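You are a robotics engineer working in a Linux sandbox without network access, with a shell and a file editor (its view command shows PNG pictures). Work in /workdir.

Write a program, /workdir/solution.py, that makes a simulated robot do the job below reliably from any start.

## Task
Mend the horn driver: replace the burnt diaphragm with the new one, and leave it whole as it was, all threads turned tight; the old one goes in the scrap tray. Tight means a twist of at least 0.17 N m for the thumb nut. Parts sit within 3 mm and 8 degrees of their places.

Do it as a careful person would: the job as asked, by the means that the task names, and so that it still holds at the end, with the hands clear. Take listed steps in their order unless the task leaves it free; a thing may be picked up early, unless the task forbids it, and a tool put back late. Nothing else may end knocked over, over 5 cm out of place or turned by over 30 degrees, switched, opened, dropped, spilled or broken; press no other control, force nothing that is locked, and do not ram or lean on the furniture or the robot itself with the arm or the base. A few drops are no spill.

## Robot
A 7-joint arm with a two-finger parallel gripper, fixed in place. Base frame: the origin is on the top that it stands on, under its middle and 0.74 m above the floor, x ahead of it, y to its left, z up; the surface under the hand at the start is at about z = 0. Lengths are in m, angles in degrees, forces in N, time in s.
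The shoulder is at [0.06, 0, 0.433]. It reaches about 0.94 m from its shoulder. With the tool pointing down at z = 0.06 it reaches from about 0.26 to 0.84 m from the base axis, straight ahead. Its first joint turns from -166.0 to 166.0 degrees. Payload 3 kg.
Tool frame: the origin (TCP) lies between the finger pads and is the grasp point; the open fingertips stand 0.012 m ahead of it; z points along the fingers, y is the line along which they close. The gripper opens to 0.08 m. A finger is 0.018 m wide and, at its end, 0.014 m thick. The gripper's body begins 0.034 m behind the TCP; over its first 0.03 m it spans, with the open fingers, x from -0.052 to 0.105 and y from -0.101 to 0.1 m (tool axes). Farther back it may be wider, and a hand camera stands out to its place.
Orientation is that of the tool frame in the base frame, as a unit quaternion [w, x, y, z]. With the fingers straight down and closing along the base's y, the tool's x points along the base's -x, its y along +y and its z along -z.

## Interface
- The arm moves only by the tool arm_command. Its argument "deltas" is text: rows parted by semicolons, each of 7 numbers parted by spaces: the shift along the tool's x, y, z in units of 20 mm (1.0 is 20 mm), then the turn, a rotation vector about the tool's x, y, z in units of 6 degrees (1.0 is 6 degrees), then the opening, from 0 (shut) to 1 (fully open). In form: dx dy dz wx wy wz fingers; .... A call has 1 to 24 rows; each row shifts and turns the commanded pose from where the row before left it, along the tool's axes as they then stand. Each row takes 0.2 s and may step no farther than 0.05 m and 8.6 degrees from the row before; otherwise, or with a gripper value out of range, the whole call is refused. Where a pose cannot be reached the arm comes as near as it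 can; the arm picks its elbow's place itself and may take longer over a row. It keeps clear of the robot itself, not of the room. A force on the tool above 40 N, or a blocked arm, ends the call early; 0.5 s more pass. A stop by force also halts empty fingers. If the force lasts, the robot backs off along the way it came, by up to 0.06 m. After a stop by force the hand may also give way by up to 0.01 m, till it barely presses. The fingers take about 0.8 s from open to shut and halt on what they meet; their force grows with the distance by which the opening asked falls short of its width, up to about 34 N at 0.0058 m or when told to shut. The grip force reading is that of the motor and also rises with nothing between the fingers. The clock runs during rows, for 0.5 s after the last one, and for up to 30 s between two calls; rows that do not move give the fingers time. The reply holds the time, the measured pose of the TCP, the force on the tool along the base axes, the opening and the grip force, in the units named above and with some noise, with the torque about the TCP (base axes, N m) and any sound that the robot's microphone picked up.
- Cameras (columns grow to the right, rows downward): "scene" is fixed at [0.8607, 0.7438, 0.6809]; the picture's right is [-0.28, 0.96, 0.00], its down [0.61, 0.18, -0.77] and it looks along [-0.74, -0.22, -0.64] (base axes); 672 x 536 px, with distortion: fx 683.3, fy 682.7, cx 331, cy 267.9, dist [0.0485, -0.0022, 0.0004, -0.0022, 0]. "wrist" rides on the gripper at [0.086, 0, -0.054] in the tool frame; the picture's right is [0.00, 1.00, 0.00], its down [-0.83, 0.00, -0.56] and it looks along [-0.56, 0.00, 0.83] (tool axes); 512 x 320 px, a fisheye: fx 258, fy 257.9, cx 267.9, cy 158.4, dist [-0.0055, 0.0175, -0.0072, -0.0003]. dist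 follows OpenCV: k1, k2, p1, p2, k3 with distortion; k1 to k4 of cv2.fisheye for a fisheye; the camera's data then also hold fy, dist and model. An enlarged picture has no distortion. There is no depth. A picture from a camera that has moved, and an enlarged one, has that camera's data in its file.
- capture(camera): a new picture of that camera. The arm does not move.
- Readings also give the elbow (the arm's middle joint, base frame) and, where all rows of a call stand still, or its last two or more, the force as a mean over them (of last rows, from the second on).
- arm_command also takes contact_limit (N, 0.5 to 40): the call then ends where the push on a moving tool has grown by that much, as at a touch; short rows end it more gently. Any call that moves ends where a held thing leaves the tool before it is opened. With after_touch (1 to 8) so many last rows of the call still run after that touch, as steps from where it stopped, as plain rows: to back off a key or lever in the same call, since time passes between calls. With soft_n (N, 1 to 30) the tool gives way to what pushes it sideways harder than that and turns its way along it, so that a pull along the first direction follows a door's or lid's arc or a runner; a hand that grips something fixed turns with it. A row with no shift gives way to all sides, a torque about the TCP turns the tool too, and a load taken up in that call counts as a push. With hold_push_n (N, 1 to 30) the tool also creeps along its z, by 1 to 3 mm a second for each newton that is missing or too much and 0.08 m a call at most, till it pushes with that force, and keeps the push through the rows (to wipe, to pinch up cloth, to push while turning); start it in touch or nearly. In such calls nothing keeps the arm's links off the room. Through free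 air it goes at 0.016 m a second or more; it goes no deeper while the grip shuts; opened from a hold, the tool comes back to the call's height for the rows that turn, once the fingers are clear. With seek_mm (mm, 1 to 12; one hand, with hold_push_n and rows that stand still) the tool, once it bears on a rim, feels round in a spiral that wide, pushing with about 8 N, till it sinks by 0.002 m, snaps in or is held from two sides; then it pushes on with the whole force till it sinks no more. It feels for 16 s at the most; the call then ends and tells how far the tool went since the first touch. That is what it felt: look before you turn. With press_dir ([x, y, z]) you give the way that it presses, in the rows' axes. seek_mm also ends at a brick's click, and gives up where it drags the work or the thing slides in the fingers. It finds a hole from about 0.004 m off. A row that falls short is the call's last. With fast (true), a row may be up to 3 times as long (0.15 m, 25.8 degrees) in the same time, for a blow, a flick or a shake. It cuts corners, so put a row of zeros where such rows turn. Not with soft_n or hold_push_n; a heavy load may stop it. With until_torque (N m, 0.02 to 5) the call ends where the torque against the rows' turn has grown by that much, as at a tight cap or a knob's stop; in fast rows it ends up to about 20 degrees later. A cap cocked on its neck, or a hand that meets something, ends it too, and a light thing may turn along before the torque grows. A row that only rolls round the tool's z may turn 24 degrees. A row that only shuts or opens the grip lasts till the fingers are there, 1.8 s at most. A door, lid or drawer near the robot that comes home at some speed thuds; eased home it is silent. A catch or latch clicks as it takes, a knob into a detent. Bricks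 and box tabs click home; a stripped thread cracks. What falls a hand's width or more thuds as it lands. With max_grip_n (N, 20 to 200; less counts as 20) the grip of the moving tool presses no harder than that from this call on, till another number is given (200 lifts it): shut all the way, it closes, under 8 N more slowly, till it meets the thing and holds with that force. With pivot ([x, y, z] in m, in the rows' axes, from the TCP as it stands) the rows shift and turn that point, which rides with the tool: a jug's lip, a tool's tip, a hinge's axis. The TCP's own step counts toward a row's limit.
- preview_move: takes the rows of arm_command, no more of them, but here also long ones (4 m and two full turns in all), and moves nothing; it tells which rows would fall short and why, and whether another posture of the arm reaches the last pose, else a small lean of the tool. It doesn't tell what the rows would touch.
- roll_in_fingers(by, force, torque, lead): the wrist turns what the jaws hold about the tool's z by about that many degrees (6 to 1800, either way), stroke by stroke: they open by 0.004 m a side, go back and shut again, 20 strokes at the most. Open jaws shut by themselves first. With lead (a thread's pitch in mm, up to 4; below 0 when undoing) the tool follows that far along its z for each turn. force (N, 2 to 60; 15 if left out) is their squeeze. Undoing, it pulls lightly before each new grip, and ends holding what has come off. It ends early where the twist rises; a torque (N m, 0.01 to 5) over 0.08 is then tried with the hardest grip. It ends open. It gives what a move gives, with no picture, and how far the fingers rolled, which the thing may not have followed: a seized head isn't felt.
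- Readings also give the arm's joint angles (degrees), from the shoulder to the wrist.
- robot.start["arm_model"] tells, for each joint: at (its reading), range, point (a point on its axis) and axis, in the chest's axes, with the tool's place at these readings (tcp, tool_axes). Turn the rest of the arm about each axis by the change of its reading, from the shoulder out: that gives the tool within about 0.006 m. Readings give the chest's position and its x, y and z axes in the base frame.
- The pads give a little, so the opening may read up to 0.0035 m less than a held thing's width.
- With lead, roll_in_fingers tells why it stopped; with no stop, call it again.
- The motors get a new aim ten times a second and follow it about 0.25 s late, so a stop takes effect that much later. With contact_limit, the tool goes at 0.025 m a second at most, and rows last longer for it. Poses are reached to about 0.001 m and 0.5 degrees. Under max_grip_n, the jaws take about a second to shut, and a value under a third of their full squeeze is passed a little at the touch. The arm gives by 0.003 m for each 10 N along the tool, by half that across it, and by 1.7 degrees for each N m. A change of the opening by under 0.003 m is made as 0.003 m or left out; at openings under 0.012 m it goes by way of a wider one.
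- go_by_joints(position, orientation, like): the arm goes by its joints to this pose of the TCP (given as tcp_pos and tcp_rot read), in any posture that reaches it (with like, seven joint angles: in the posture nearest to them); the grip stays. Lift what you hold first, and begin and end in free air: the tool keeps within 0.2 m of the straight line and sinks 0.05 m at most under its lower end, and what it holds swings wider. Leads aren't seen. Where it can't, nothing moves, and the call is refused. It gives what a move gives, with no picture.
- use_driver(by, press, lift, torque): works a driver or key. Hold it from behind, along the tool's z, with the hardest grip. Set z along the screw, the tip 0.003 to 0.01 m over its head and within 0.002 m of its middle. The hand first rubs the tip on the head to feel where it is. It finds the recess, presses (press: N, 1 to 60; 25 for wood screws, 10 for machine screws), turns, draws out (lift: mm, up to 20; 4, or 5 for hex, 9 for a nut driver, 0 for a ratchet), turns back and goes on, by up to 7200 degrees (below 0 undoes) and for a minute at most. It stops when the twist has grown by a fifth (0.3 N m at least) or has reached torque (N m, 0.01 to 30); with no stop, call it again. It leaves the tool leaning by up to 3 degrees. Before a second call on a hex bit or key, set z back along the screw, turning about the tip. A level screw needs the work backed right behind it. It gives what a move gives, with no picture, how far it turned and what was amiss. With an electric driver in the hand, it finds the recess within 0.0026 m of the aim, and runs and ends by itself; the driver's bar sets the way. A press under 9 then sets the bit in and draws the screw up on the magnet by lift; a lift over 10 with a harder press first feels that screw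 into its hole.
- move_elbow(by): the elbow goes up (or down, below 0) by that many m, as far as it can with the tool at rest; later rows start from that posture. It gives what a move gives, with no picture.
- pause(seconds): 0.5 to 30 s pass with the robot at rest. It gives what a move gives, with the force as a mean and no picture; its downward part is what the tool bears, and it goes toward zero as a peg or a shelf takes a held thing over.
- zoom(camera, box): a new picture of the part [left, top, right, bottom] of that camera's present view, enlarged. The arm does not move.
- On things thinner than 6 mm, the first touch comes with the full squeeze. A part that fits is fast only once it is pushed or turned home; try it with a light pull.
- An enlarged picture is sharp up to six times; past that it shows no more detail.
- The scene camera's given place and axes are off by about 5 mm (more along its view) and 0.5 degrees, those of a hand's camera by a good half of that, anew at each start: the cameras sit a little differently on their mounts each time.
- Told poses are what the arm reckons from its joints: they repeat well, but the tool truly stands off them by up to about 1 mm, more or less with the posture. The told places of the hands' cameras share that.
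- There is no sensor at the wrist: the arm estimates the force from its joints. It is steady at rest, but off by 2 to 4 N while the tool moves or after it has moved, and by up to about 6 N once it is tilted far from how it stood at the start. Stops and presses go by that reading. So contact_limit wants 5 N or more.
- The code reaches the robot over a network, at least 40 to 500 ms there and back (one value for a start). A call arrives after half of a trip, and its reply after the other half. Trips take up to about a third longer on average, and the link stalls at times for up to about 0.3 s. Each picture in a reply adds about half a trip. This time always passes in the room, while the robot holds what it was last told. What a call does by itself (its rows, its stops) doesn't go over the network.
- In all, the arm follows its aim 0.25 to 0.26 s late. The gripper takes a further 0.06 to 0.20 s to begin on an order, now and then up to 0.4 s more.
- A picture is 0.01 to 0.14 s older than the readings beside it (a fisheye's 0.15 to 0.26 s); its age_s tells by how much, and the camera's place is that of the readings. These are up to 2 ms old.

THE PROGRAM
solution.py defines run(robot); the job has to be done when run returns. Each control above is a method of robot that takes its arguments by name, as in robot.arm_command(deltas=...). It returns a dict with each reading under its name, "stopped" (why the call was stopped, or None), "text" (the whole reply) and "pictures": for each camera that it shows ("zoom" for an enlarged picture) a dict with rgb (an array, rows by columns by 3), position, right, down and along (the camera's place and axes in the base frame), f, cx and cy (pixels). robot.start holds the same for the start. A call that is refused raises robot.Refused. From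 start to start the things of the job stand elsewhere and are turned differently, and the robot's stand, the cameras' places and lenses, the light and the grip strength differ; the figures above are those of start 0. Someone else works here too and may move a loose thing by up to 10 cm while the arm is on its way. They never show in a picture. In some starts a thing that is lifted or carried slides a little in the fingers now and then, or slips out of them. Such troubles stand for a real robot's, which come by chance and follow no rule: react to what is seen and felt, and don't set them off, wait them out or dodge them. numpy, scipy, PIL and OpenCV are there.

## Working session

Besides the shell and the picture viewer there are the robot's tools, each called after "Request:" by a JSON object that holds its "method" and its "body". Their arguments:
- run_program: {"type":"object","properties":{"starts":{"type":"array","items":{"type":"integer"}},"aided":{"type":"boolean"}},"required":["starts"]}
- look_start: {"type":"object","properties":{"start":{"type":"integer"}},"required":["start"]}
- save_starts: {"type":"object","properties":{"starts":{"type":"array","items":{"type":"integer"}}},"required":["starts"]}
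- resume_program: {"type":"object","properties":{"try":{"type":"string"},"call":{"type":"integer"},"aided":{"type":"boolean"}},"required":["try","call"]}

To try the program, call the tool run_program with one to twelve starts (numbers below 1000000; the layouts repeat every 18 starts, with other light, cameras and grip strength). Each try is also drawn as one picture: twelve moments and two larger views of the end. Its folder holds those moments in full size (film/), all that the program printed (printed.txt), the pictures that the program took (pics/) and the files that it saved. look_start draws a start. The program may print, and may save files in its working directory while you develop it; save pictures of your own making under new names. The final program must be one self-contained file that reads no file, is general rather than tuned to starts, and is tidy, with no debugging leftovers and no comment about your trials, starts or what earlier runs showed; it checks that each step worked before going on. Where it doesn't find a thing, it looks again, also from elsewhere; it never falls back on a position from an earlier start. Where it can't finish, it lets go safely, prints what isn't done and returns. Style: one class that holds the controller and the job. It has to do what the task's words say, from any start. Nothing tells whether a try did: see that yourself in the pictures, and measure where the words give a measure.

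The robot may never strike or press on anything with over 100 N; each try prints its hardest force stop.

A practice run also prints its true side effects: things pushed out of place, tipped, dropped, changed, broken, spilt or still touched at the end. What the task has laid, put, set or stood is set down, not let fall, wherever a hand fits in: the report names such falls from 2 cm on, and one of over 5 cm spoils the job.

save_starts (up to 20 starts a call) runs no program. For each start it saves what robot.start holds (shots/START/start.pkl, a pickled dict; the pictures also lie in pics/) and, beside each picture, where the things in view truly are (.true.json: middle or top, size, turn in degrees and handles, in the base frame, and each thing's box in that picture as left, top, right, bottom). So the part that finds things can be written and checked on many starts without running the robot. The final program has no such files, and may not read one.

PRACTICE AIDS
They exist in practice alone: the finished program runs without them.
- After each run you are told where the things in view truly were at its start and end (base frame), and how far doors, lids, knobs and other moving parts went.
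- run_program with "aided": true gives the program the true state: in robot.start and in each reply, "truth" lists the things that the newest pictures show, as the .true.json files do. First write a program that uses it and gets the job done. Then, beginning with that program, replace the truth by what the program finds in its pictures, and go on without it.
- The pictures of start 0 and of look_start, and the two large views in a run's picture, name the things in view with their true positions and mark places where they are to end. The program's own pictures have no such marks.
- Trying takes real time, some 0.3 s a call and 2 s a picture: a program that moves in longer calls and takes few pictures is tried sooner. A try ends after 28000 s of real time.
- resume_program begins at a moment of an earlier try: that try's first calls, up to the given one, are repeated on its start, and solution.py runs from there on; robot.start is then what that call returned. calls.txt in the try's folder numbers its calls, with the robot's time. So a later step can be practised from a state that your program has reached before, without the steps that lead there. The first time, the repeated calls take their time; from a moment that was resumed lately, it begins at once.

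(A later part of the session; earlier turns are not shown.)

Request:
{"method": "run_program", "body": {"starts": [1,2,5,7], "aided": true}}

```text
start 1: the program ran to its end; ended at 951 s after 482 calls; force stops 0; side effects: none; picture: runs/021_start1/film.png
truly, at the start (base frame, m): new diaphragm middle [0.228, 0.715, 0.007], turned -153.0 degrees; driver cover middle [0.28, 0.6, 0.063], turned -90.0 degrees; thumb nut middle [0.326, 0.6, 0.073], turned -90.0 degrees; thumb nut middle [0.257, 0.64, 0.073], turned -90.0 degrees; thumb nut middle [0.257, 0.56, 0.073], turned -90.0 degrees; scrap top [0.3, 0.3, 0.004], turned -94.0 degrees; scrap tray middle [0.3, 0.3, 0.014], turned -94.0 degrees; driver magnet middle [0.28, 0.6, 0.033], turned -90.0 degrees; driver leaflet middle [0.551, 0.644, 0.133], turned -105.0 degrees
truly, at the end (base frame, m): driver cover middle [0.28, 0.598, 0.063], turned -90.0 degrees; thumb nut middle [0.325, 0.598, 0.072], turned -8.0 degrees; thumb nut middle [0.257, 0.639, 0.072], turned -36.0 degrees; thumb nut middle [0.256, 0.559, 0.072], turned -20.0 degrees; burnt diaphragm middle [0.299, 0.299, 0.011], turned -129.0 degrees; scrap top [0.3, 0.3, 0.004], turned -94.0 degrees; driver magnet middle [0.279, 0.599, 0.033], turned -90.0 degrees; driver leaflet middle [0.551, 0.644, 0.133], turned -105.0 degrees; cork rest middle [0.27, 0.83, 0.009], turned -82.0 degrees; scrap tray middle [0.3, 0.3, 0.014], turned -94.0 degrees
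the new is no longer where it was; trying again
the fingers did not close on the new; trying again
The driver is mended.

start 2: the program ran to its end; ended at 955 s after 555 calls; force stops 1, the hardest at 40 N; side effects: none; picture: runs/021_start2/film.png
truly, at the start (base frame, m): new diaphragm middle [0.044, -0.591, 0.007], turned 165.0 degrees; driver cover middle [0.17, -0.5, 0.063], turned 90.0 degrees; thumb nut middle [0.124, -0.5, 0.073], turned 90.0 degrees; thumb nut middle [0.193, -0.54, 0.073], turned 90.0 degrees; thumb nut middle [0.193, -0.46, 0.073], turned 90.0 degrees; scrap top [0.15, -0.2, 0.004], turned 86.0 degrees; scrap tray middle [0.15, -0.2, 0.014], turned 86.0 degrees; driver magnet middle [0.17, -0.5, 0.033], turned 90.0 degrees
truly, at the end (base frame, m): 
the arm was stopped on its way: stopped in row 8: the force on the tool passed its limit at 40 N (the readings are from after the stop); the commanded
the new is no longer where it was; trying again
the fingers did not close on the new; trying again
the fingers did not close on the new; trying again
the fingers did not close on the cover; trying again
the fingers did not close on the second nut; trying again
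the third nut slipped out of the fingers; trying again
the hand does not get at the third nut; trying again
the hand does not get at the third nut; trying again
the hand does not get at the third nut; trying again
the hand does not get at the third nut; trying again
the hand does not get at the third nut; trying again
Stopped, as it failed again and again. Not done: screw on the third nut, tighten the first nut, tighten the second nut, tighten the third nut

start 5: the program ran to its end; ended at 1028 s after 550 calls; force stops 0; side effects: none; picture: runs/021_start5/film.png
truly, at the start (base frame, m): new diaphragm middle [0.421, 0.581, 0.007], turned -163.0 degrees; driver cover middle [0.281, 0.6, 0.063], turned -90.0 degrees; thumb nut middle [0.326, 0.6, 0.073], turned -90.0 degrees; thumb nut middle [0.257, 0.64, 0.073], turned -90.0 degrees; thumb nut middle [0.257, 0.56, 0.073], turned -90.0 degrees; scrap top [0.3, 0.3, 0.004], turned -94.0 degrees; scrap tray middle [0.3, 0.3, 0.014], turned -94.0 degrees; driver magnet middle [0.28, 0.6, 0.033], turned -90.0 degrees
truly, at the end (base frame, m): driver cover middle [0.281, 0.6, 0.063], turned -89.0 degrees; thumb nut middle [0.326, 0.601, 0.072], turned -13.0 degrees; thumb nut middle [0.256, 0.639, 0.072], turned 62.0 degrees; thumb nut middle [0.259, 0.559, 0.072], turned -115.0 degrees; burnt diaphragm middle [0.302, 0.301, 0.011], turned -59.0 degrees; scrap top [0.3, 0.3, 0.004], turned -94.0 degrees; driver magnet middle [0.28, 0.6, 0.033], turned -88.0 degrees; driver leaflet middle [0.594, 0.559, 0.133], turned -98.0 degrees; cork rest middle [0.27, 0.83, 0.009], turned -82.0 degrees; scrap tray middle [0.3, 0.3, 0.014], turned -94.0 degrees
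the fingers did not close on the burnt; trying again
the fingers did not close on the burnt; trying again
the fingers did not close on the burnt; trying again
the cover is no longer where it was; trying again
the fingers did not close on the cover; trying again
the fingers did not close on the second nut; trying again
The driver is mended.

start 7: the program ran to its end; ended at 1061 s after 536 calls; force stops 0; side effects: none; picture: runs/021_start7/film.png
truly, at the start (base frame, m): new diaphragm middle [0.239, 0.752, 0.007], turned -69.0 degrees; driver cover middle [0.28, 0.5, 0.063], turned -90.0 degrees; thumb nut middle [0.326, 0.5, 0.073], turned -90.0 degrees; thumb nut middle [0.257, 0.54, 0.073], turned -90.0 degrees; thumb nut middle [0.257, 0.46, 0.073], turned -90.0 degrees; scrap top [0.3, 0.2, 0.004], turned -94.0 degrees; driver magnet middle [0.28, 0.5, 0.033], turned -90.0 degrees; cork rest middle [0.208, 0.669, 0.009], turned -49.0 degrees
truly, at the end (base frame, m): driver cover middle [0.28, 0.5, 0.063], turned -90.0 degrees; thumb nut middle [0.325, 0.5, 0.072], turned -33.0 degrees; thumb nut middle [0.256, 0.539, 0.072], turned 139.0 degrees; thumb nut middle [0.257, 0.459, 0.072], turned -25.0 degrees; burnt diaphragm middle [0.299, 0.2, 0.011], turned -60.0 degrees; scrap top [0.3, 0.2, 0.004], turned -94.0 degrees; driver magnet middle [0.279, 0.499, 0.033], turned -90.0 degrees; driver leaflet middle [0.555, 0.511, 0.133], turned -106.0 degrees; cork rest middle [0.208, 0.669, 0.009], turned -49.0 degrees; scrap tray middle [0.3, 0.2, 0.014], turned -94.0 degrees
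the fingers did not close on the cover; trying again
the fingers did not close on the cover; trying again
the fingers did not close on the burnt; trying again
the fingers did not close on the burnt; trying again
the fingers did not close on the cover; trying again
the fingers did not close on the second nut; trying again
the fingers did not close on the second nut; trying again
The driver is mended.
```

```bash
cd /workdir && cat runs/021_start1/log.txt | cut -c1-220; ls runs/021_start1
```

```text
[0 0s] == step survey
[22 24s] driver [280. 600.   0.] yaw 30.2 tilt 0.0 sup 0.85 pins 0.0 true [280. 600.  33.] yaw -90.0 tilt 0
   mount [-1.81 -0.24  2.27] [-0.27 -0.23 -0.08]
[22 24s] tray True (array([308., 288.,   4.]), 86)
[22 24s] == step put_aside first nut
[27 47s] driver [279.7 600.    0. ] yaw 30.1 tilt 0.0 sup 0.84 pins 0.0 true [280. 600.  33.] yaw -90.0 tilt 0
(2.7 -9 0.05)(2.0 -7 0.04)(2.3 -8 -0.04)(2.2 -6 0.07)(2.6 -7 0.04)(2.7 -7 -0.03)(2.4 -8 0.05)(1.8 -3 -0.09)(0.8 -3 -0.10)[39 106s] take first nut precheck 0.84 open 0.0243 grip 41.9 F [-0.1, -3.7, -2.9]
[42 110s] held first nut [ 1.1 -0.2 -0.4] lean [-0.3  0.2] yaw 121.8 sup 0.87 open 0.0243
   ! 48 arm_command stopped in row 7: the force on the tool changed by as much as was aske F [-0.9, 2.0, 0.9]
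[48 119s] lower first nut [129.  544.2  25.1] turn-az 160 lean [-0.3 -0.2] above 0.6 miss [-0.1 -0.2  0.3]
[51 122s] shows first nut [129.3 544.   25.5] yaw 4.9 tilt 0.0 sup 0.83 true [129. 544.  16.] yaw -83.0 tilt 0
[51 122s] == step put_aside second nut
[56 132s] driver [279.6 600.    0. ] yaw 30.6 tilt 0.0 sup 0.84 pins 0.0 true [280. 600.  33.] yaw -90.0 tilt 0
(1.4 -1 -0.09)(1.5 -6 0.04)(2.2 -6 0.14)(1.2 -2 0.04)(1.6 -6 0.08)(1.6 -8 -0.05)(1.8 -7 0.02)(1.9 -5 -0.04)(0.4 -2 -0.02)[67 190s] take second nut precheck 0.84 open 0.024 grip 41.7 F [0.0, -0.7, -2.1]
[70 194s] held second nut [0.7 0.2 1.1] lean [0.4 0.3] yaw 124.0 sup 0.78 open 0.024
   ! 77 arm_command stopped in row 6: the force on the tool changed by as much as was aske F [1.2, 0.4, 0.6]
[77 204s] lower second nut [180.4 474.   26.6] turn-az 120 lean [0.2 0.4] above 0.6 miss [ 0.1 -0.2  0.1]
[80 207s] shows second nut [179.9 473.9  25.5] yaw -40.2 tilt 0.0 sup 0.88 true [180. 474.  16.] yaw -127.0 tilt 0
[80 207s] == step put_aside third nut
[85 216s] driver [279.6 599.7   0. ] yaw 30.5 tilt 0.0 sup 0.85 pins 0.0 true [280. 600.  33.] yaw -90.0 tilt 0
(2.1 -5 0.06)(1.7 -8 -0.12)(1.3 -5 0.15)(2.3 -6 0.07)(1.9 -8 0.02)(2.0 -8 -0.08)(2.0 -6 -0.01)(2.5 -6 -0.03)(0.1 -1 0.01)[96 274s] take third nut precheck 0.85 open 0.024 grip 42.6 F [2.9, 1.5, -1.0]
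[99 278s] held third nut [-0.4 -0.2 -0.4] lean [-0.   2.9] yaw 128.6 sup 0.85 open 0.024
   ! 107 arm_command stopped in row 7: the force on the tool changed by as much as was aske F [1.8, -0.6, 0.8]
[107 289s] lower third nut [108.8 636.2  25.1] turn-az 140 lean [-2.1  2. ] above 1.1 miss [ 0.5  0.7 -0.1]
[110 292s] shows third nut [108.  635.5  25.5] yaw -5.8 tilt 0.0 sup 0.89 true [108. 636.  16.] yaw -94.0 tilt 0
[110 292s] == step put_aside cover
[113 295s] driver [279.8 599.4   0. ] yaw 30.3 tilt 0.0 sup 0.90 pins 0.0 true [280. 599.  33.] yaw -90.0 tilt 0
[114 295s] grasp cover [279.8 599.4  72.3] turn-az 110 lean [ 0. -0.] gap 9.0
[123 307s] take cover precheck 0.83 open 0.0595 grip 41.8 F [1.5, -1.2, 3.3]
[126 311s] held cover [ 0.4 -0.3  6.9] lean [ 0.3 -2.4] yaw -149.6 sup 0.63 open 0.0595
   ! 134 arm_command stopped in row 7: the force on the tool changed by as much as was aske F [1.7, 1.0, 2.4]
[134 322s] lower cover [ 77.7 404.5  19.9] turn-az 90 lean [ 0.2 -2.4] above 0.2 miss [ 0.6 -0.7 -0.3]
[137 325s] shows cover [ 78.6 404.1  13. ] yaw 27.3 tilt 0.0 sup 0.80 true [ 79. 404.  11.] yaw -93.0 tilt 0
[137 325s] == step scrap_burnt
[140 329s] tray True (array([299., 299.,   4.]), 85)
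[143 333s] driver [279.6 599.5   0. ] yaw 30.2 tilt 0.0 sup 0.68 pins 0.0 true [280. 599.  33.] yaw -90.0 tilt 0
[144 333s] grasp burnt [279.6 599.5  69.2] turn-az 110 lean [ 0. -0.] gap 8.2
[151 342s] take burnt precheck 0.92 open 0.0509 grip 41.7 F [0.8, 1.2, 0.6]
[154 346s] held burnt [-0.9 -0.1 12.8] lean [0.3 0.1] yaw -135.5 sup 0.74 open 0.0509
[157 350s] tray True (array([307., 287.,   4.]), 85)
   ! 164 arm_command stopped in row 7: the force on the tool changed by as much as was aske F [1.7, 0.9, 0.3]
[164 360s] lower burnt [299.8 298.5  23.6] turn-az 90 lean [ 0.3 -0.1] above 0.6 miss [0.3 0.4 0.1]
[173 370s] loose burnt [298.6 298.9  11.3] yaw 51.3 tilt 0.4 sup 0.92 true [299. 299.  11.] yaw -129.0 tilt 0
[173 370s] == step put_on new
[180 380s] loose new [227.8 714.9   7.5] yaw 27.3 tilt 0.3 sup 0.95 true [228. 715.   7.] yaw -153.0 tilt 0
[182 380s] grasp new [227.9 714.9  17. ] turn-az 180 lean [-0.2  0.2] gap 12.2
the new is no longer where it was; trying again
[196 399s] loose new [290.8 720.7   7.4] yaw 27.8 tilt 0.3 sup 0.97 true [291. 721.   7.] yaw -152.0 tilt 0
[198 399s] grasp new [290.7 720.7  16.9] turn-az 46 lean [-0.2 -0.2] gap 10.2
the fingers did not close on the new; trying again
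[212 417s] loose new [290.6 720.9   7.4] yaw 27.8 tilt 0.2 sup 0.94 true [291. 721.   7.] yaw -152.0 tilt 0
[214 417s] grasp new [290.6 720.9  16.9] turn-az 46 lean [0.1 0.2] gap 9.6
[220 431s] take new precheck 0.96 open 0.0509 grip 41.9 F [3.2, 1.8, 2.4]
[223 434s] held new [-0.1 -0.4 14.7] lean [-0.3  0.3] yaw -90.4 sup 0.86 open 0.0509
[227 438s] driver [278.7 600.1   0. ] yaw 31.3 tilt 0.0 sup 0.43 pins 60 true [280. 599.  33.] yaw -90.0 tilt 0
[228 438s] held new [-0.3 -0.1 14.8] lean [-0.3  0.3] yaw -90.5 sup 0.86 open 0.0509
   ! 233 arm_command stopped in row 7: the force on the tool changed by as much as was aske F [1.0, 1.7, 0.7]
[233 446s] lower new [279.  600.   70.6] turn-az 112 lean [ 0. -0.] above 7.1 miss [0.2 0.1 0.3]
[237 449s] driver [279.1 599.6   0. ] yaw 30.4 tilt 0.0 sup 0.47 pins 60 true [280. 599.  33.] yaw -90.0 tilt 0
[238 449s] held new [ 0.  -0.2 14.7] lean [-0.3  0.5] yaw -90.3 sup 0.85 open 0.0509
   ! 246 arm_command stopped in row 13: the force on the tool changed by as much as was ask F [2.5, 1.4, 1.6]
[246 460s] lower new [279.  599.4  70.5] turn-az 111 lean [ 0. -0.] above 1.0 miss [-0.   0.1 -0.3]
[251 464s] driver [278.9 599.5   0. ] yaw 30.4 tilt 0.0 sup 0.59 pins 60 true [280. 599.  33.] yaw -90.0 tilt 0
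[251 464s] == step put_on cover
[254 466s] driver [278.8 599.5   0. ] yaw 30.4 tilt 0.0 sup 0.59 pins 60 true [280. 599.  33.] yaw -90.0 tilt 0
[261 474s] loose cover [ 78.6 404.   13.6] yaw 27.3 tilt 0.1 sup 0.86 true [ 79. 404.  11.] yaw -93.0 tilt 0
[262 474s] grasp cover [ 78.6 404.   20.6] turn-az -30 lean [-0.   0.1] gap 47.7
[269 485s] take cover precheck 0.87 open 0.0595 grip 41.8 F [2.5, 0.7, 0.7]
[272 489s] held cover [ 0.4 -0.   7.6] lean [-0.1 -0.7] yaw -29.9 sup 0.84 open 0.0595
[275 493s] held cover [ 0.2 -0.1  7.5] lean [-0.1 -0.5] yaw -30.0 sup 0.81 open 0.0595
   ! 280 arm_command stopped in row 19: the force on the tool changed by as much as was ask F [0.5, -1.3, 2.4]
[280 501s] lower cover [278.7 599.6  72.8] turn-az -10 lean [ 0. -0.] above 0.4 miss [ 0.5 -0.3 -0.1]
[285 506s] driver [279.1 598.8   0. ] yaw 30.4 tilt 0.0 sup 0.80 pins 60 true [280. 599.  33.] yaw -90.0 tilt 0
[285 506s] == step start_nut first nut
[292 513s] loose nut [129.3 544.   25.8] yaw 4.9 tilt 1.1 sup 0.90 true [129. 544.  16.] yaw -83.0 tilt 0
[293 513s] grasp first nut [129.3 544.   27.3] turn-az 82 lean [-1.1 -0. ] gap 16.8
[299 522s] take first nut precheck 0.95 open 0.024 grip 42.4 F [-0.8, 1.4, 1.5]
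[302 526s] held first nut [ 0.2 -0.1  6.9] lean [0.  0.5] yaw -159.8 sup 0.89 open 0.024
[306 530s] driver [279.  598.7   0. ] yaw 29.2 tilt 0.0 sup 0.66 pins 60 true [280. 599.  33.] yaw -90.0 tilt 0
[307 530s] held first nut [ 0.4 -0.2  6.4] lean [-0.2  0.5] yaw -159.8 sup 0.87 open 0.024
   ! 314 arm_command stopped in row 8: the force on the tool changed by as much as was aske F [1.3, 5.4, -2.0]
[314 539s] lower first nut [256.5 638.2  94.7] turn-az 165 lean [ 0. -0.] above 1.2 miss [-0.5  0.3  0.1]
(-0.1 0 0.09)(-0.6 2 -0.08)(0.1 3 0.01)(0.3 2 0.02)(0.5 -1 0.02)(0.4 1 0.01)(0.6 -0 -0.05)(0.2 0 0.09)(0.5 0 0.10)[327 596s] == step start_nut second nut
[334 604s] loose nut [180.2 473.8  25.8] yaw -40.2 tilt 1.0 sup 0.88 true [180. 474.  16.] yaw -127.0 tilt 0
[335 604s] grasp second nut [180.2 473.8  27.3] turn-az 24 lean [-1.   0.4] gap 20.5
[341 612s] take second nut precheck 0.91 open 0.024 grip 41.5 F [2.0, 2.0, -0.6]
[344 616s] held second nut [0.8 0.1 5.8] lean [ 0.1 -0.5] yaw -139.9 sup 0.83 open 0.024
[348 622s] driver [279.4 598.4   0. ] yaw 29.8 tilt 0.0 sup 0.69 pins 60 true [280. 599.  33.] yaw -89.0 tilt 0
[349 622s] held second nut [0.7 0.3 5.7] lean [-0.1 -0.2] yaw -139.9 sup 0.94 open 0.024
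   ! 354 arm_command stopped in row 8: the force on the tool changed by as much as was aske F [-0.3, 0.6, 1.0]
[354 629s] lower second nut [255.7 558.3  94. ] turn-az 165 lean [ 0. -0.] above 2.8 miss [-0.1 -0.4  0.3]
[358 632s] driver [279.  598.5   0. ] yaw 29.6 tilt 0.0 sup 0.69 pins 60 true [280. 599.  33.] yaw -89.0 tilt 0
[359 632s] held second nut [ 0.8 -0.2  5.6] lean [-0.2 -0.3] yaw -139.9 sup 0.91 open 0.024
   ! 367 arm_command stopped in row 8: the force on the tool changed by as much as was aske F [2.6, 0.8, 2.1]
[367 641s] lower second nut [255.5 558.2  93.9] turn-az 165 lean [ 0. -0.] above 3.1 miss [0.2 0.  0.2]
[371 644s] driver [278.9 599.    0. ] yaw 29.5 tilt 0.0 sup 0.69 pins 60 true [280. 599.  33.] yaw -89.0 tilt 0
[372 644s] held second nut [ 0.6 -0.1  6.1] lean [-0.5 -0.5] yaw -139.9 sup 0.89 open 0.024
   ! 376 arm_command stopped in row 8: the force on the tool changed by as much as was aske F [2.6, 1.5, 2.3]
[376 650s] lower second nut [256.3 558.8  94.4] turn-az 165 lean [ 0. -0.] above 0.9 miss [ 0.3 -0.  -0.2]
(-0.3 1 0.09)(-0.7 -0 -0.01)(-0.4 3 0.08)(0.3 -1 0.00)(0.4 -1 0.05)(0.4 0 -0.03)(0.6 1 0.00)(0.7 -0 0.01)(0.1 0 0.10)[390 710s] == step start_nut third nut
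[397 717s] loose nut [108.1 635.7  25.6] yaw -5.8 tilt 1.1 sup 0.87 true [108. 636.  16.] yaw -94.0 tilt 0
[398 717s] grasp third nut [108.1 635.8  27.1] turn-az 29 lean [-0.8  0.7] gap 24.7
[404 725s] take third nut precheck 0.94 open 0.0237 grip 41.7 F [1.1, 3.1, 3.3]
[407 729s] held third nut [ 0.6 -0.5  5.8] lean [-0.2 -0.1] yaw -119.9 sup 0.88 open 0.0237
[411 734s] driver [278.7 598.2   0. ] yaw 31.2 tilt 0.0 sup 0.65 pins 60 true [279. 599.  33.] yaw -89.0 tilt 0
[412 734s] held third nut [ 0.8 -0.1  6. ] lean [-0.3  0. ] yaw -119.9 sup 0.88 open 0.0237
   ! 417 arm_command stopped in row 7: the force on the tool changed by as much as was aske F [3.1, 1.1, -0.9]
[417 741s] lower third nut [324.4 598.3  94.3] turn-az 165 lean [ 0. -0.] above 0.9 miss [ 0.7 -0.1 -0.2]
(-0.5 1 0.02)(-0.6 0 0.03)(-0.9 1 -0.01)(0.3 -1 -0.06)(0.4 0 0.06)(0.2 1 0.16)(-0.2 1 0.02)(0.3 2 -0.02)(0.4 1 -0.03)[431 801s] == step tighten first nut
[436 810s] driver [279.3 598.3   0. ] yaw 30.2 tilt 0.0 sup 0.86 pins 60 true [280. 599.  33.] yaw -90.0 tilt 0
(-0.5 1 0.24)(-0.5 2 0.18)(-0.5 1 0.28)   ! 447 roll_in_fingers the twist at the wrist rose to the torque asked for F [1.3, 0.6, 1.7]
   rolled 2.0
[449 851s] == step tighten second nut
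[454 860s] driver [279.3 598.6   0. ] yaw 30.1 tilt 0.0 sup 0.86 pins 60 true [279. 599.  33.] yaw -90.0 tilt 0
(0.8 -0 0.10)(0.8 -1 0.24)(0.8 -1 0.19)   ! 462 roll_in_fingers the twist at the wrist rose to the torque asked for F [3.5, 1.0, -0.3]
   rolled 2.0
[464 898s] == step tighten third nut
[469 907s] driver [279.2 598.3   0. ] yaw 30.1 tilt 0.0 sup 0.86 pins 60 true [279. 599.  33.] yaw -90.0 tilt 0
(0.7 -0 0.08)(0.6 2 0.06)(-0.2 -0 0.20)   ! 477 roll_in_fingers the twist at the wrist rose to the torque asked for F [2.1, 1.0, 1.1]
   rolled 2.0
The driver is mended.
[479 947s] == step recover
calls.txt
film
film.png
fits.pkl
log.txt
pics
printed.txt
solution.py
state_0.pkl
state_110.pkl
state_137.pkl
state_173.pkl
state_22.pkl
state_251.pkl
state_285.pkl
state_327.pkl
state_390.pkl
state_431.pkl
state_449.pkl
state_464.pkl
state_479.pkl
state_51.pkl
state_80.pkl
```

View /workdir/runs/021_start1/film.png

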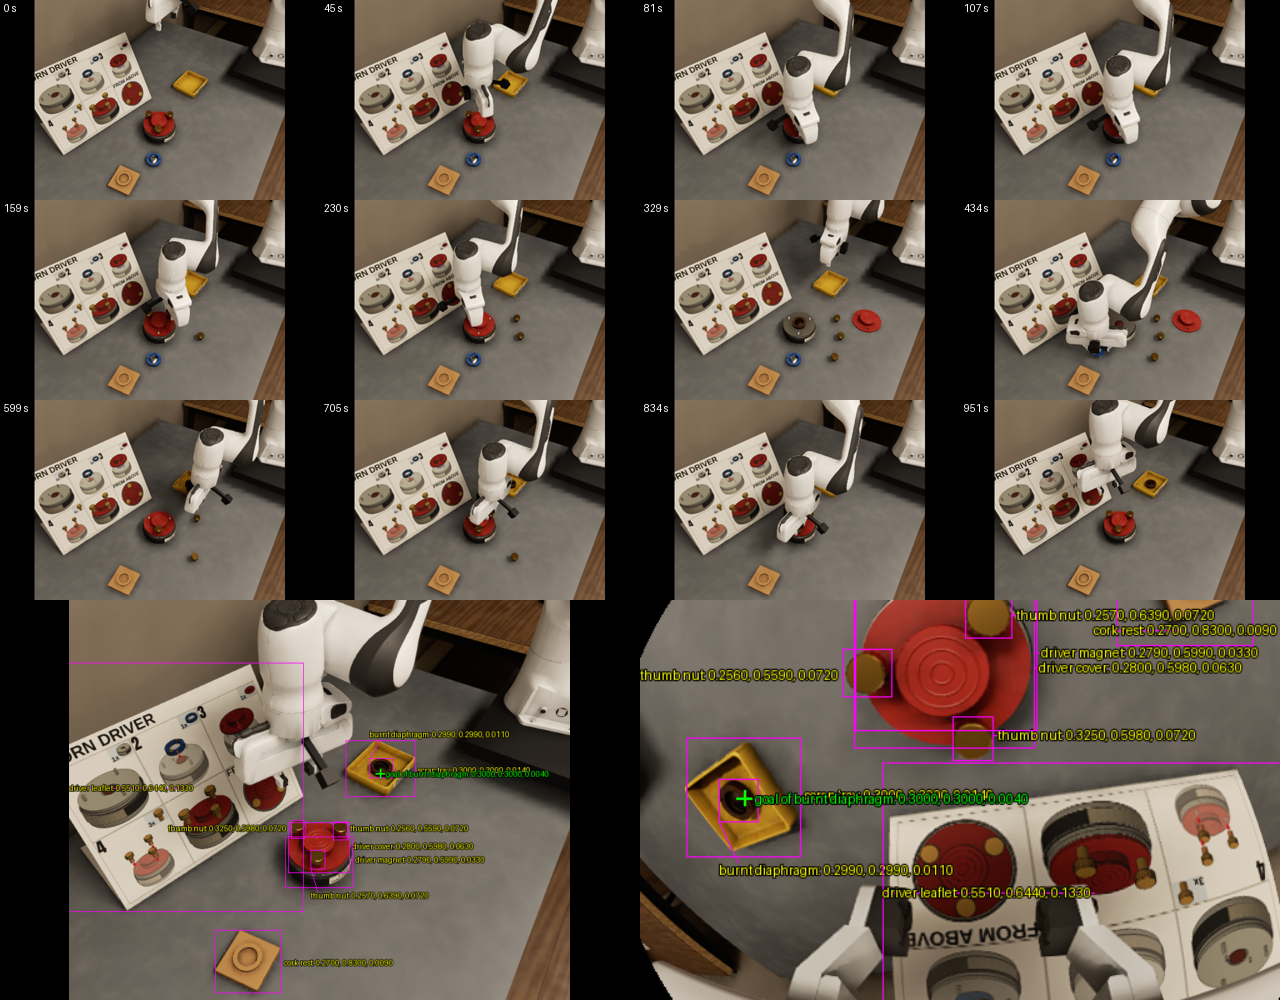

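```bash
cd /workdir && grep -v "was aske\|was ask F" runs/021_start2/log.txt | cut -c1-200
```

```text
[0 0s] == step survey
[22 27s] driver [ 169.9 -500.3    0. ] yaw -29.9 tilt 0.0 sup 0.77 pins 0.0 true [ 170. -500.   33.] yaw 90.0 tilt 0
   mount [ 2.37 -2.43 -2.13] [-0.12 -0.26 -0.13]
[22 27s] tray True (array([ 142., -194.,    4.]), 86)
[22 27s] == step put_aside first nut
[27 50s] driver [ 169.7 -500.4    0. ] yaw -29.9 tilt 0.0 sup 0.77 pins 0.0 true [ 170. -500.   33.] yaw 90.0 tilt 0
(2.2 -6 -0.12)(1.5 -4 -0.03)(1.8 -6 0.02)(1.8 -5 -0.09)(1.9 -5 -0.07)(1.8 -4 -0.09)(1.8 -3 -0.11)(1.8 -5 -0.04)(-0.0 -0 0.08)[40 112s] take first nut precheck 0.77 open 0.024 grip 40.1 F [0.1, 1.4, -0
[43 116s] held first nut [ 1.3 -0.2  0.1] lean [-0.2 -0.2] yaw -91.3 sup 0.85 open 0.024
[51 127s] lower first nut [ 305.4 -414.3   25.6] turn-az 140 lean [-0.2  0.2] above 0.8 miss [-0.  -0.8  0. ]
[54 130s] shows first nut [ 305.3 -415.4   25.5] yaw -10.7 tilt 0.0 sup 0.87 true [ 305. -415.   16.] yaw 84.0 tilt 0
[54 130s] == step put_aside second nut
[59 140s] driver [ 169.8 -500.3    0. ] yaw -29.9 tilt 0.0 sup 0.78 pins 0.0 true [ 170. -500.   33.] yaw 90.0 tilt 0
(1.3 -0 -0.02)(1.3 -3 0.20)(1.3 -4 0.05)(1.6 -6 0.03)(1.2 -1 -0.09)(1.6 -4 0.07)(1.4 -5 -0.01)(1.5 -6 0.07)(-0.8 0 -0.10)[73 202s] take second nut precheck 0.78 open 0.024 grip 40.1 F [-1.0, -0.1, 0.1
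[76 206s] held second nut [ 1.  -0.3  0.8] lean [-0.1 -1.7] yaw -82.5 sup 0.81 open 0.024
[81 214s] lower second nut [ 330.3 -499.4   26.3] turn-az 110 lean [-1.2  1.2] above 1.0 miss [ 0.5  0.  -0.3]
[84 218s] shows second nut [ 331.  -499.5   25.5] yaw -34.4 tilt 0.0 sup 0.85 true [ 331. -499.   16.] yaw 60.0 tilt 0
[84 218s] == step put_aside third nut
[89 227s] driver [ 169.8 -500.4    0. ] yaw -30.0 tilt 0.0 sup 0.77 pins 0.0 true [ 170. -500.   33.] yaw 90.0 tilt 0
(1.5 -4 0.05)(0.8 -3 0.05)[94 243s] take third nut precheck 0.77 open 0.0238 grip 39.8 F [-1.9, 3.8, -3.3]
(1.9 -4 -0.07)(1.7 -5 0.02)(2.3 -4 0.10)(1.7 -5 0.06)(1.6 -5 0.08)(1.9 -5 -0.06)(0.6 -2 -0.01)[103 289s] take third nut precheck 0.77 open 0.0243 grip 40.0 F [-1.9, 6.5, -1.6]
[106 293s] held third nut [ 1.6 -0.8 -0.8] lean [-0.   0.5] yaw -89.0 sup 0.86 open 0.0243
[114 304s] lower third nut [ 276.1 -617.6   24.7] turn-az 160 lean [0.5 0. ] above 1.2 miss [0.4 0.3 0.1]
[117 307s] shows third nut [ 282.3 -617.8   25.5] yaw 0.3 tilt 0.0 sup 0.92 true [ 283. -618.   16.] yaw 97.0 tilt 0
[117 307s] == step put_aside cover
[120 311s] driver [ 170.1 -500.5    0. ] yaw -29.8 tilt 0.0 sup 0.79 pins 0.0 true [ 170. -500.   33.] yaw 90.0 tilt 0
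[121 311s] grasp cover [ 170.1 -500.5   72.3] turn-az 78 lean [ 0. -0.] gap 9.0
[129 324s] take cover precheck 0.77 open 0.0597 grip 39.7 F [0.8, -2.6, 2.1]
[132 328s] held cover [-0.8 -0.3  6.5] lean [-0.3 -0. ] yaw -30.3 sup 0.72 open 0.0597
[140 340s] lower cover [ 397.7 -601.9   19.5] turn-az 60 lean [0.3 0. ] above 0.5 miss [ 0.5  0.1 -0.4]
[143 343s] shows cover [ 398.9 -602.2   13. ] yaw -31.1 tilt 0.0 sup 0.79 true [ 398. -602.   11.] yaw 88.0 tilt 0
[143 343s] == step scrap_burnt
[146 351s] tray True (array([ 152., -200.,    4.]), 85)
[149 354s] driver [ 170.3 -500.6    0. ] yaw -29.9 tilt 0.0 sup 0.59 pins 0.0 true [ 170. -500.   33.] yaw 90.0 tilt 0
[150 354s] grasp burnt [ 170.3 -500.6   69.2] turn-az 78 lean [ 0. -0.] gap 8.2
[156 363s] take burnt precheck 0.92 open 0.051 grip 40.0 F [-1.9, -0.5, -0.1]
[159 367s] held burnt [-1.  -0.4 17.2] lean [-0.2  0.5] yaw -15.7 sup 0.76 open 0.051
[162 379s] tray True (array([ 142., -197.,    4.]), 86)
[169 389s] lower burnt [ 165.1 -202.5   34.7] turn-az 47 lean [ 8.  13.9] above -3.1 miss [-0.9 -0.5 -0.2]
   preview row 6 (row 6: joint 4 at its end (1 is at the shoulder); short by 0.013 m and 3.0 degrees; another posture of the arm reaches the 
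   preview row 6 (row 6: joint 4 at its end (1 is at the shoulder); short by 0.013 m and 5.0 degrees; another posture of the arm reaches the 
   preview row 6 (row 6: joint 4 at its end (1 is at the shoulder); short by 0.013 m and 7.0 degrees; another posture of the arm reaches the 
   preview row 6 (row 6: joint 4 at its end (1 is at the shoulder); short by 0.013 m and 10.0 degrees; another posture of the arm reaches the
   preview row 6 (row 6: joint 4 at its end (1 is at the shoulder); short by 0.013 m and 12.0 degrees; another posture of the arm reaches the
   preview row 6 (row 6: joint 4 at its end (1 is at the shoulder); short by 0.013 m and 14.0 degrees; another posture of the arm reaches the
   preview row 6 (row 6: joint 4 at its end (1 is at the shoulder); short by 0.013 m and 15.0 degrees; another posture of the arm reaches the
   preview row 6 (row 6: joint 4 at its end (1 is at the shoulder); short by 0.013 m and 18.0 degrees; another posture of the arm reaches the
   preview row 6 (row 6: joint 4 at its end (1 is at the shoulder); short by 0.013 m and 19.0 degrees; another posture of the arm reaches the
   preview row 6 (row 6: joint 4 at its end (1 is at the shoulder); short by 0.013 m and 20.0 degrees; another posture of the arm reaches the
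   preview row 6 (row 6: joint 4 at its end (1 is at the shoulder); short by 0.013 m and 22.0 degrees; another posture of the arm reaches the
   preview row 6, 7 (row 6: joint 4 at its end (1 is at the shoulder); short by 0.013 m and 23.0 degrees; another posture of the arm reaches 
   preview row 6, 7 (row 6: joint 4, 7 at its end (1 is at the shoulder); short by 0.013 m and 26.0 degrees; another posture of the arm reach
   preview row 5, 6 (row 5: joint 4 at its end (1 is at the shoulder); short by 0.015 m and 3.0 degrees; another posture of the arm reaches t
   preview row 1, 2, 3, 4, 5, 6, 7 (row 1: joint 4 at its end (1 is at the shoulder); short by 0.026 m and 0.0 degrees; another posture of th
[191 402s] loose burnt [ 160.9 -201.3   11.2] yaw -105.5 tilt 0.7 sup 0.78 true [ 161. -201.   11.] yaw 74.0 tilt 0
[191 402s] == step put_on new
   preview row 1, 2, 3, 4, 5, 6, 7 (row 1: joint 4, 7 at its end (1 is at the shoulder); short by 0.025 m and 0.0 degrees; another posture of
   preview row 3 (row 3: joint 2, 7 at its end (1 is at the shoulder); short by 0.005 m and 0.0 degrees; another posture of the arm reaches t
   ! 205 arm_command stopped in row 8: the force on the tool passed its limit at 40 N (the  F [2.1, -2.0, 5.7]
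the arm was stopped on its way: stopped in row 8: the force on the tool passed its limit at 40 N (the readings are from after the stop); the commanded pose is now the measured one; trying again
[215 427s] loose new [  43.8 -591.3    7.5] yaw -15.4 tilt 0.6 sup 0.90 true [  44. -591.    7.] yaw 165.0 tilt 0
[217 427s] grasp new [  43.9 -591.3   17. ] turn-az -14 lean [0.5 0.2] gap 15.6
the new is no longer where it was; trying again
[231 445s] loose new [  46.6 -670.1    7.6] yaw -13.4 tilt 0.3 sup 0.88 true [  47. -670.    7.] yaw 166.0 tilt 0
[233 445s] grasp new [  46.6 -670.1   17.1] turn-az 108 lean [0.3 0. ] gap 28.3
the fingers did not close on the new; trying again
[247 464s] loose new [  46.6 -669.8    7.8] yaw -13.5 tilt 0.4 sup 0.90 true [  47. -670.    7.] yaw 166.0 tilt 0
[249 464s] grasp new [  46.6 -669.9   17.3] turn-az -12 lean [0.4 0. ] gap 29.8
the fingers did not close on the new; trying again
[263 483s] loose new [  46.4 -669.9    7.5] yaw -13.5 tilt 0.2 sup 0.93 true [  47. -670.    7.] yaw 166.0 tilt 0
[265 483s] grasp new [  46.5 -669.9   17. ] turn-az 108 lean [0.2 0.1] gap 28.2
[274 497s] take new precheck 0.94 open 0.0508 grip 40.1 F [0.1, -1.4, 1.3]
[277 501s] held new [-0.2 -0.5 10. ] lean [ 0.2 -0.1] yaw -29.8 sup 0.82 open 0.0508
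[281 505s] driver [ 171.1 -500.4    0. ] yaw -29.7 tilt 0.0 sup 0.41 pins 120 true [ 170. -500.   33.] yaw 90.0 tilt 0
[282 505s] held new [-0.6 -0.4  9.7] lean [ 0.1 -0. ] yaw -24.1 sup 0.84 open 0.0502
[287 515s] lower new [ 171.1 -499.7   65.4] turn-az 12 lean [ 0. -0.] above 3.5 miss [-0.3  0.1 -0. ]
[291 518s] driver [ 170.9 -501.     0. ] yaw -30.4 tilt 0.0 sup 0.37 pins 120 true [ 170. -500.   33.] yaw 90.0 tilt 0
[292 518s] held new [-0.7 -0.2 15.8] lean [-0.2 -0. ] yaw -24.2 sup 0.80 open 0.05
[297 527s] lower new [ 170.9 -500.3   71.6] turn-az 11 lean [ 0. -0.] above 0.4 miss [-0.1 -0.3  0.1]
[302 531s] driver [ 171.  -500.8    0. ] yaw -30.3 tilt 0.0 sup 0.59 pins 120 true [ 170. -500.   33.] yaw 90.0 tilt 0
[302 531s] == step put_on cover
[305 533s] driver [ 170.5 -501.     0. ] yaw -30.3 tilt 0.0 sup 0.58 pins 120 true [ 170. -500.   33.] yaw 90.0 tilt 0
[312 542s] loose cover [ 398.6 -602.    13.9] yaw -31.3 tilt 0.2 sup 0.72 true [ 398. -602.   11.] yaw 88.0 tilt 0
[313 542s] grasp cover [ 398.7 -602.    20.9] turn-az 179 lean [0.  0.2] gap 25.1
the fingers did not close on the cover; trying again
[323 560s] driver [ 170.  -500.3    0. ] yaw -29.8 tilt 0.0 sup 0.52 pins 120 true [ 170. -500.   33.] yaw 90.0 tilt 0
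[330 568s] loose cover [ 398.7 -601.8   13.3] yaw -31.5 tilt 0.4 sup 0.66 true [ 398. -602.   11.] yaw 88.0 tilt 0
[331 568s] grasp cover [ 398.8 -601.8   20.3] turn-az 59 lean [-0.   0.4] gap 32.8
[340 582s] take cover precheck 0.66 open 0.0597 grip 39.9 F [0.7, -1.2, 1.1]
[343 587s] held cover [-0.4 -0.5  6.1] lean [-0.3 -0.9] yaw -29.7 sup 0.68 open 0.0597
[346 591s] held cover [-0.8 -0.6  6.5] lean [-0.3 -0.8] yaw -29.7 sup 0.65 open 0.0597
[354 602s] lower cover [ 169.1 -499.7   71.8] turn-az 78 lean [ 0. -0.] above 5.4 miss [ 0.  -0.3  0.2]
[357 604s] held cover [-0.1 -0.1  6.6] lean [-0.2 -2.8] yaw -29.7 sup 0.60 open 0.0597
[365 617s] lower cover [ 170.3 -500.3   71.9] turn-az 77 lean [0.2 2.8] above -0.4 miss [-0.4  0.1  0.2]
[370 622s] driver [ 170.3 -500.5    0. ] yaw -29.8 tilt 0.0 sup 0.78 pins 120 true [ 170. -500.   33.] yaw 90.0 tilt 0
[370 622s] == step start_nut first nut
[379 632s] loose nut [ 187.2 -258.3   23.2] yaw -27.3 tilt 76.4 sup 0.36 true [ 305. -415.   16.] yaw 84.0 tilt 0
[385 642s] loose nut [ 282.2 -617.8   26.2] yaw -10.7 tilt 0.8 sup 0.89 true [ 283. -618.   16.] yaw 97.0 tilt 0
[386 642s] grasp first nut [ 282.3 -617.8   27.7] turn-az 55 lean [0.6 0.5] gap 5.1
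[392 653s] take first nut precheck 0.96 open 0.024 grip 40.2 F [-0.9, -0.7, 1.5]
[395 657s] held first nut [-0.1 -0.5  6.5] lean [0.2 0. ] yaw 5.4 sup 0.82 open 0.024
[399 662s] driver [ 169.9 -500.9    0. ] yaw -29.7 tilt 0.0 sup 0.78 pins 120 true [ 170. -500.   33.] yaw 90.0 tilt 0
[400 662s] held first nut [ 0.5 -0.2  6.9] lean [0.3 0.2] yaw 5.4 sup 0.82 open 0.024
[405 669s] lower first nut [ 192.6 -460.4   95.2] turn-az 165 lean [ 0. -0.] above 0.7 miss [-0.1  0.  -0.2]
(-0.2 1 0.12)(-0.7 5 0.00)(-0.8 4 0.03)(1.3 0 0.10)(0.8 1 0.05)(0.6 1 -0.05)(1.1 1 0.00)(0.1 3 0.28)(0.8 -0 0.07)[418 728s] == step start_nut second nut
[425 736s] loose nut [ 331.  -499.    26.2] yaw -34.4 tilt 0.9 sup 0.86 true [ 331. -499.   16.] yaw 60.0 tilt 0
[426 736s] grasp second nut [ 330.9 -499.    27.7] turn-az 27 lean [ 0.9 -0.1] gap 17.8
the fingers did not close on the second nut; trying again
[442 755s] loose nut [ 305.2 -415.5   26. ] yaw -34.4 tilt 1.0 sup 0.88 true [ 305. -415.   16.] yaw 84.0 tilt 0
[443 755s] grasp second nut [ 305.2 -415.6   27.5] turn-az -90 lean [0.8 0.6] gap 44.8
[452 768s] take second nut precheck 0.77 open 0.024 grip 39.4 F [-0.9, -1.0, 1.6]
[455 772s] held second nut [ 1.9 -0.1  0.6] lean [0.4 0.4] yaw 115.3 sup 0.88 open 0.024
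[460 781s] driver [ 170.1 -500.5    0. ] yaw -29.8 tilt 0.0 sup 0.76 pins 120 true [ 170. -500.   33.] yaw 90.0 tilt 0
[461 781s] held second nut [ 0.3 -0.7  1.8] lean [0.6 0.2] yaw 115.3 sup 0.79 open 0.024
[469 792s] lower second nut [ 123.7 -500.2   90.1] turn-az 165 lean [ 0. -0.] above 0.4 miss [0.2 0.3 0.2]
(-0.3 0 0.12)(0.2 -0 0.11)(-0.3 1 -0.07)(0.9 -1 -0.03)(0.4 -1 -0.06)(0.5 0 -0.15)(0.7 -0 0.02)(0.9 0 0.04)(0.5 0 0.33)[483 852s] == step start_nut third nut
[492 863s] loose nut [ 330.8 -499.2   26. ] yaw 0.3 tilt 0.8 sup 0.91 true [ 331. -499.   16.] yaw 60.0 tilt 0
[493 863s] grasp third nut [ 330.8 -499.2   27.5] turn-az 27 lean [ 0.8 -0. ] gap 17.7
[499 872s] take third nut precheck 0.92 open 0.0238 grip 39.9 F [1.6, -1.6, -1.1]
[502 876s] held third nut [-0.4 -0.3  5.7] lean [ 0.  -0.1] yaw 35.0 sup 0.86 open 0.0238
   ! 505 arm_command stopped in row 7: the held thing left the tool; the commanded pose is  F [0.3, -0.8, -0.6]
the third nut slipped out of the fingers; trying again
[516 890s] loose nut [ 319.2 -442.     4.9] yaw -132.3 tilt 179.3 sup 0.76 true [ 331. -499.   43.] yaw 60.0 tilt 2
the hand does not get at the third nut; trying again
[525 904s] loose nut [ 319.3 -441.8    5.1] yaw 74.1 tilt 179.3 sup 0.74 true [ 331. -499.   43.] yaw 60.0 tilt 2
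the hand does not get at the third nut; trying again
[534 918s] loose nut [ 319.3 -441.8    6.6] yaw 74.1 tilt 1.0 sup 0.82 true [ 331. -499.   43.] yaw 60.0 tilt 2
the hand does not get at the third nut; trying again
[543 932s] loose nut [ 319.1 -441.8    4.9] yaw 167.3 tilt 179.6 sup 0.75 true [ 331. -499.   43.] yaw 60.0 tilt 2
the hand does not get at the third nut; trying again
[552 946s] loose nut [ 319.2 -441.7    6.4] yaw 167.3 tilt 1.2 sup 0.77 true [ 331. -499.   43.] yaw 60.0 tilt 2
the hand does not get at the third nut; trying again
Stopped, as it failed again and again. Not done: screw on the third nut, tighten the first nut, tighten the second nut, tighten the third nut
[552 946s] == step recover
```

View /workdir/runs/021_start2/film.png

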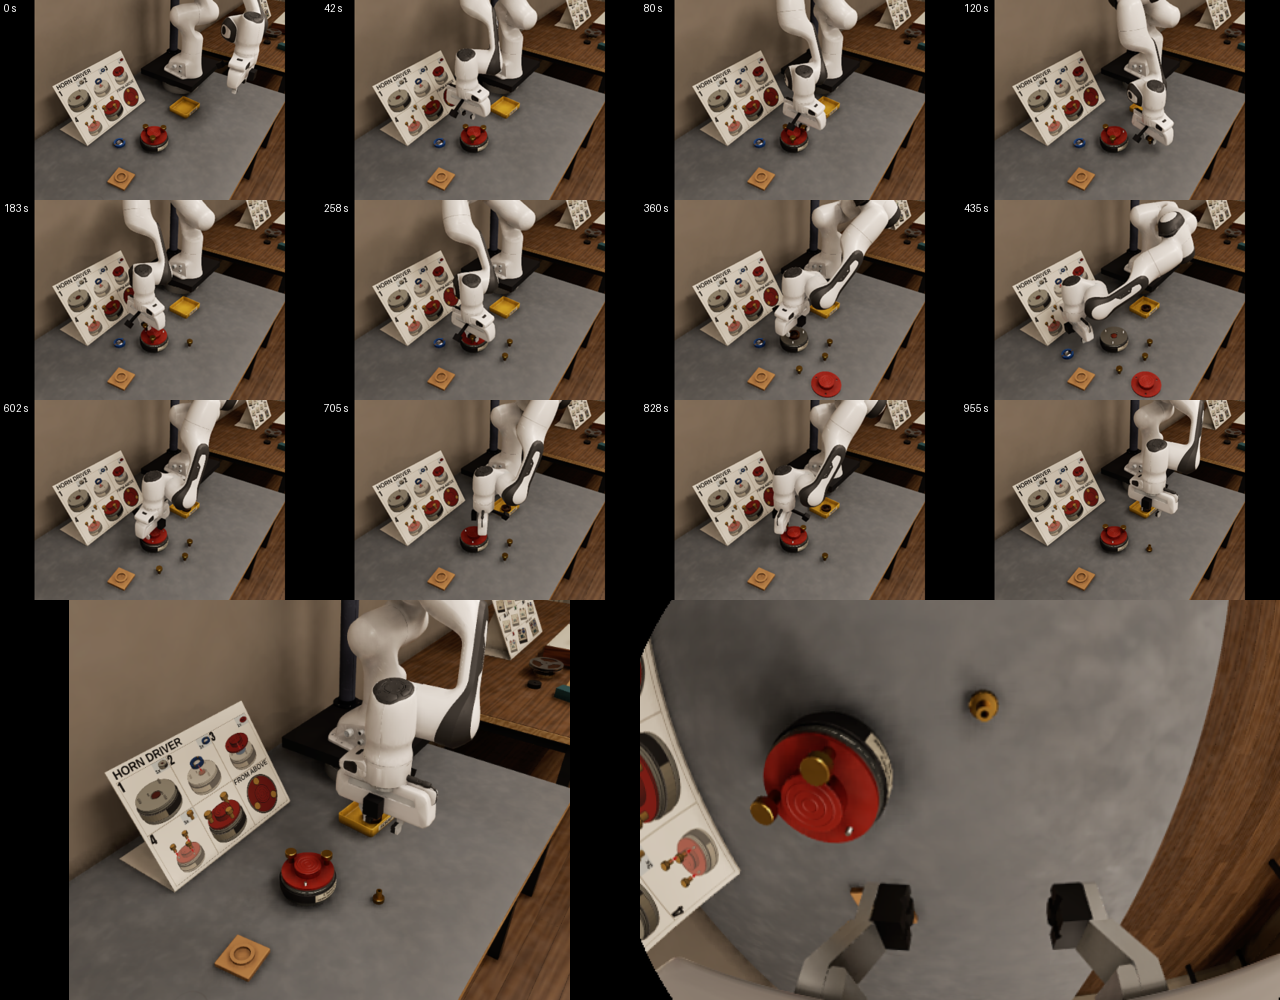

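```bash
cd /workdir && sed -n 186,208p runs/021_start2/calls.txt | cut -c1-330; ls runs/021_start2/pics | tail -150 | tr '\n' ' ' | cut -c1-1500; ls runs/021_start2/film
```

```text
186 397.5 s arm_command
187 397.6 s capture
188 397.9 s zoom
189 398.2 s preview_move
190 402.2 s arm_command
191 402.4 s zoom
192 404.1 s preview_move
193 405.7 s arm_command
194 405.9 s capture
195 406.2 s capture
196 406.7 s preview_move
197 407.8 s arm_command
198 407.9 s capture
199 408.2 s preview_move
200 409.3 s arm_command
201 411.8 s arm_command
202 411.9 s capture
203 412.7 s capture
204 413.2 s preview_move
205 415.4 s arm_command
206 416.2 s arm_command
207 417.4 s arm_command
208 419.1 s arm_command
263_wrist.json 263_wrist.png 266_zoom.json 266_zoom.png 269_zoom.json 269_zoom.png 270_wrist.json 270_wrist.png 274_zoom.json 274_zoom.png 282_wrist.json 282_wrist.png 283_zoom.json 283_zoom.png 286_zoom.json 286_zoom.png 287_wrist.json 287_wrist.png 291_zoom.json 291_zoom.png 298_wrist.json 298_wrist.png 299_zoom.json 299_zoom.png 303_zoom.json 303_zoom.png 304_wrist.json 304_wrist.png 308_zoom.json 308_zoom.png 317_zoom.json 317_zoom.png 321_zoom.json 321_zoom.png 322_zoom.json 322_zoom.png 332_zoom.json 332_zoom.png 333_zoom.json 333_zoom.png 343_zoom.json 343_zoom.png 346_zoom.json 346_zoom.png 350_wrist.json 350_wrist.png 351_zoom.json 351_zoom.png 354_zoom.json 354_zoom.png 358_zoom.json 358_zoom.png 365_zoom.json 365_zoom.png 368_wrist.json 368_wrist.png 369_zoom.json 369_zoom.png 373_zoom.json 373_zoom.png 377_zoom.json 377_zoom.png 386_zoom.json 386_zoom.png 389_zoom.json 389_zoom.png 401_zoom.json 401_zoom.png 414_zoom.json 414_zoom.png 417_wrist.json 417_wrist.png 420_zoom.json 420_zoom.png 423_zoom.json 423_zoom.png 427_zoom.json 427_zoom.png 430_zoom.json 430_zoom.png 434_zoom.json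 434_zoom.png 440_zoom.json 440_zoom.png 444_zoom.json 444_zoom.png 445_zoom.json 445_zoom.png 468_wrist.json 468_wrist.png 469_zoom.json 469_zoom.png 472_zoom.json 472_zoom.png 476_zoom.json 476_zoom.png 484_wrist.json 484_wrist.png 487_zoom.json 487_zoom.png 490_zoom.json 490_zoom.png 494_zoom.json 494_zoom.png 503_zoom.json 503_zoom.png 508_zoom.json 508_zoom.png 509_zoom.json 509_zo
00_0s.png
01_42s.png
02_80s.png
03_120s.png
04_183s.png
05_258s.png
06_360s.png
07_435s.png
08_602s.png
09_705s.png
10_828s.png
11_955s.png
```

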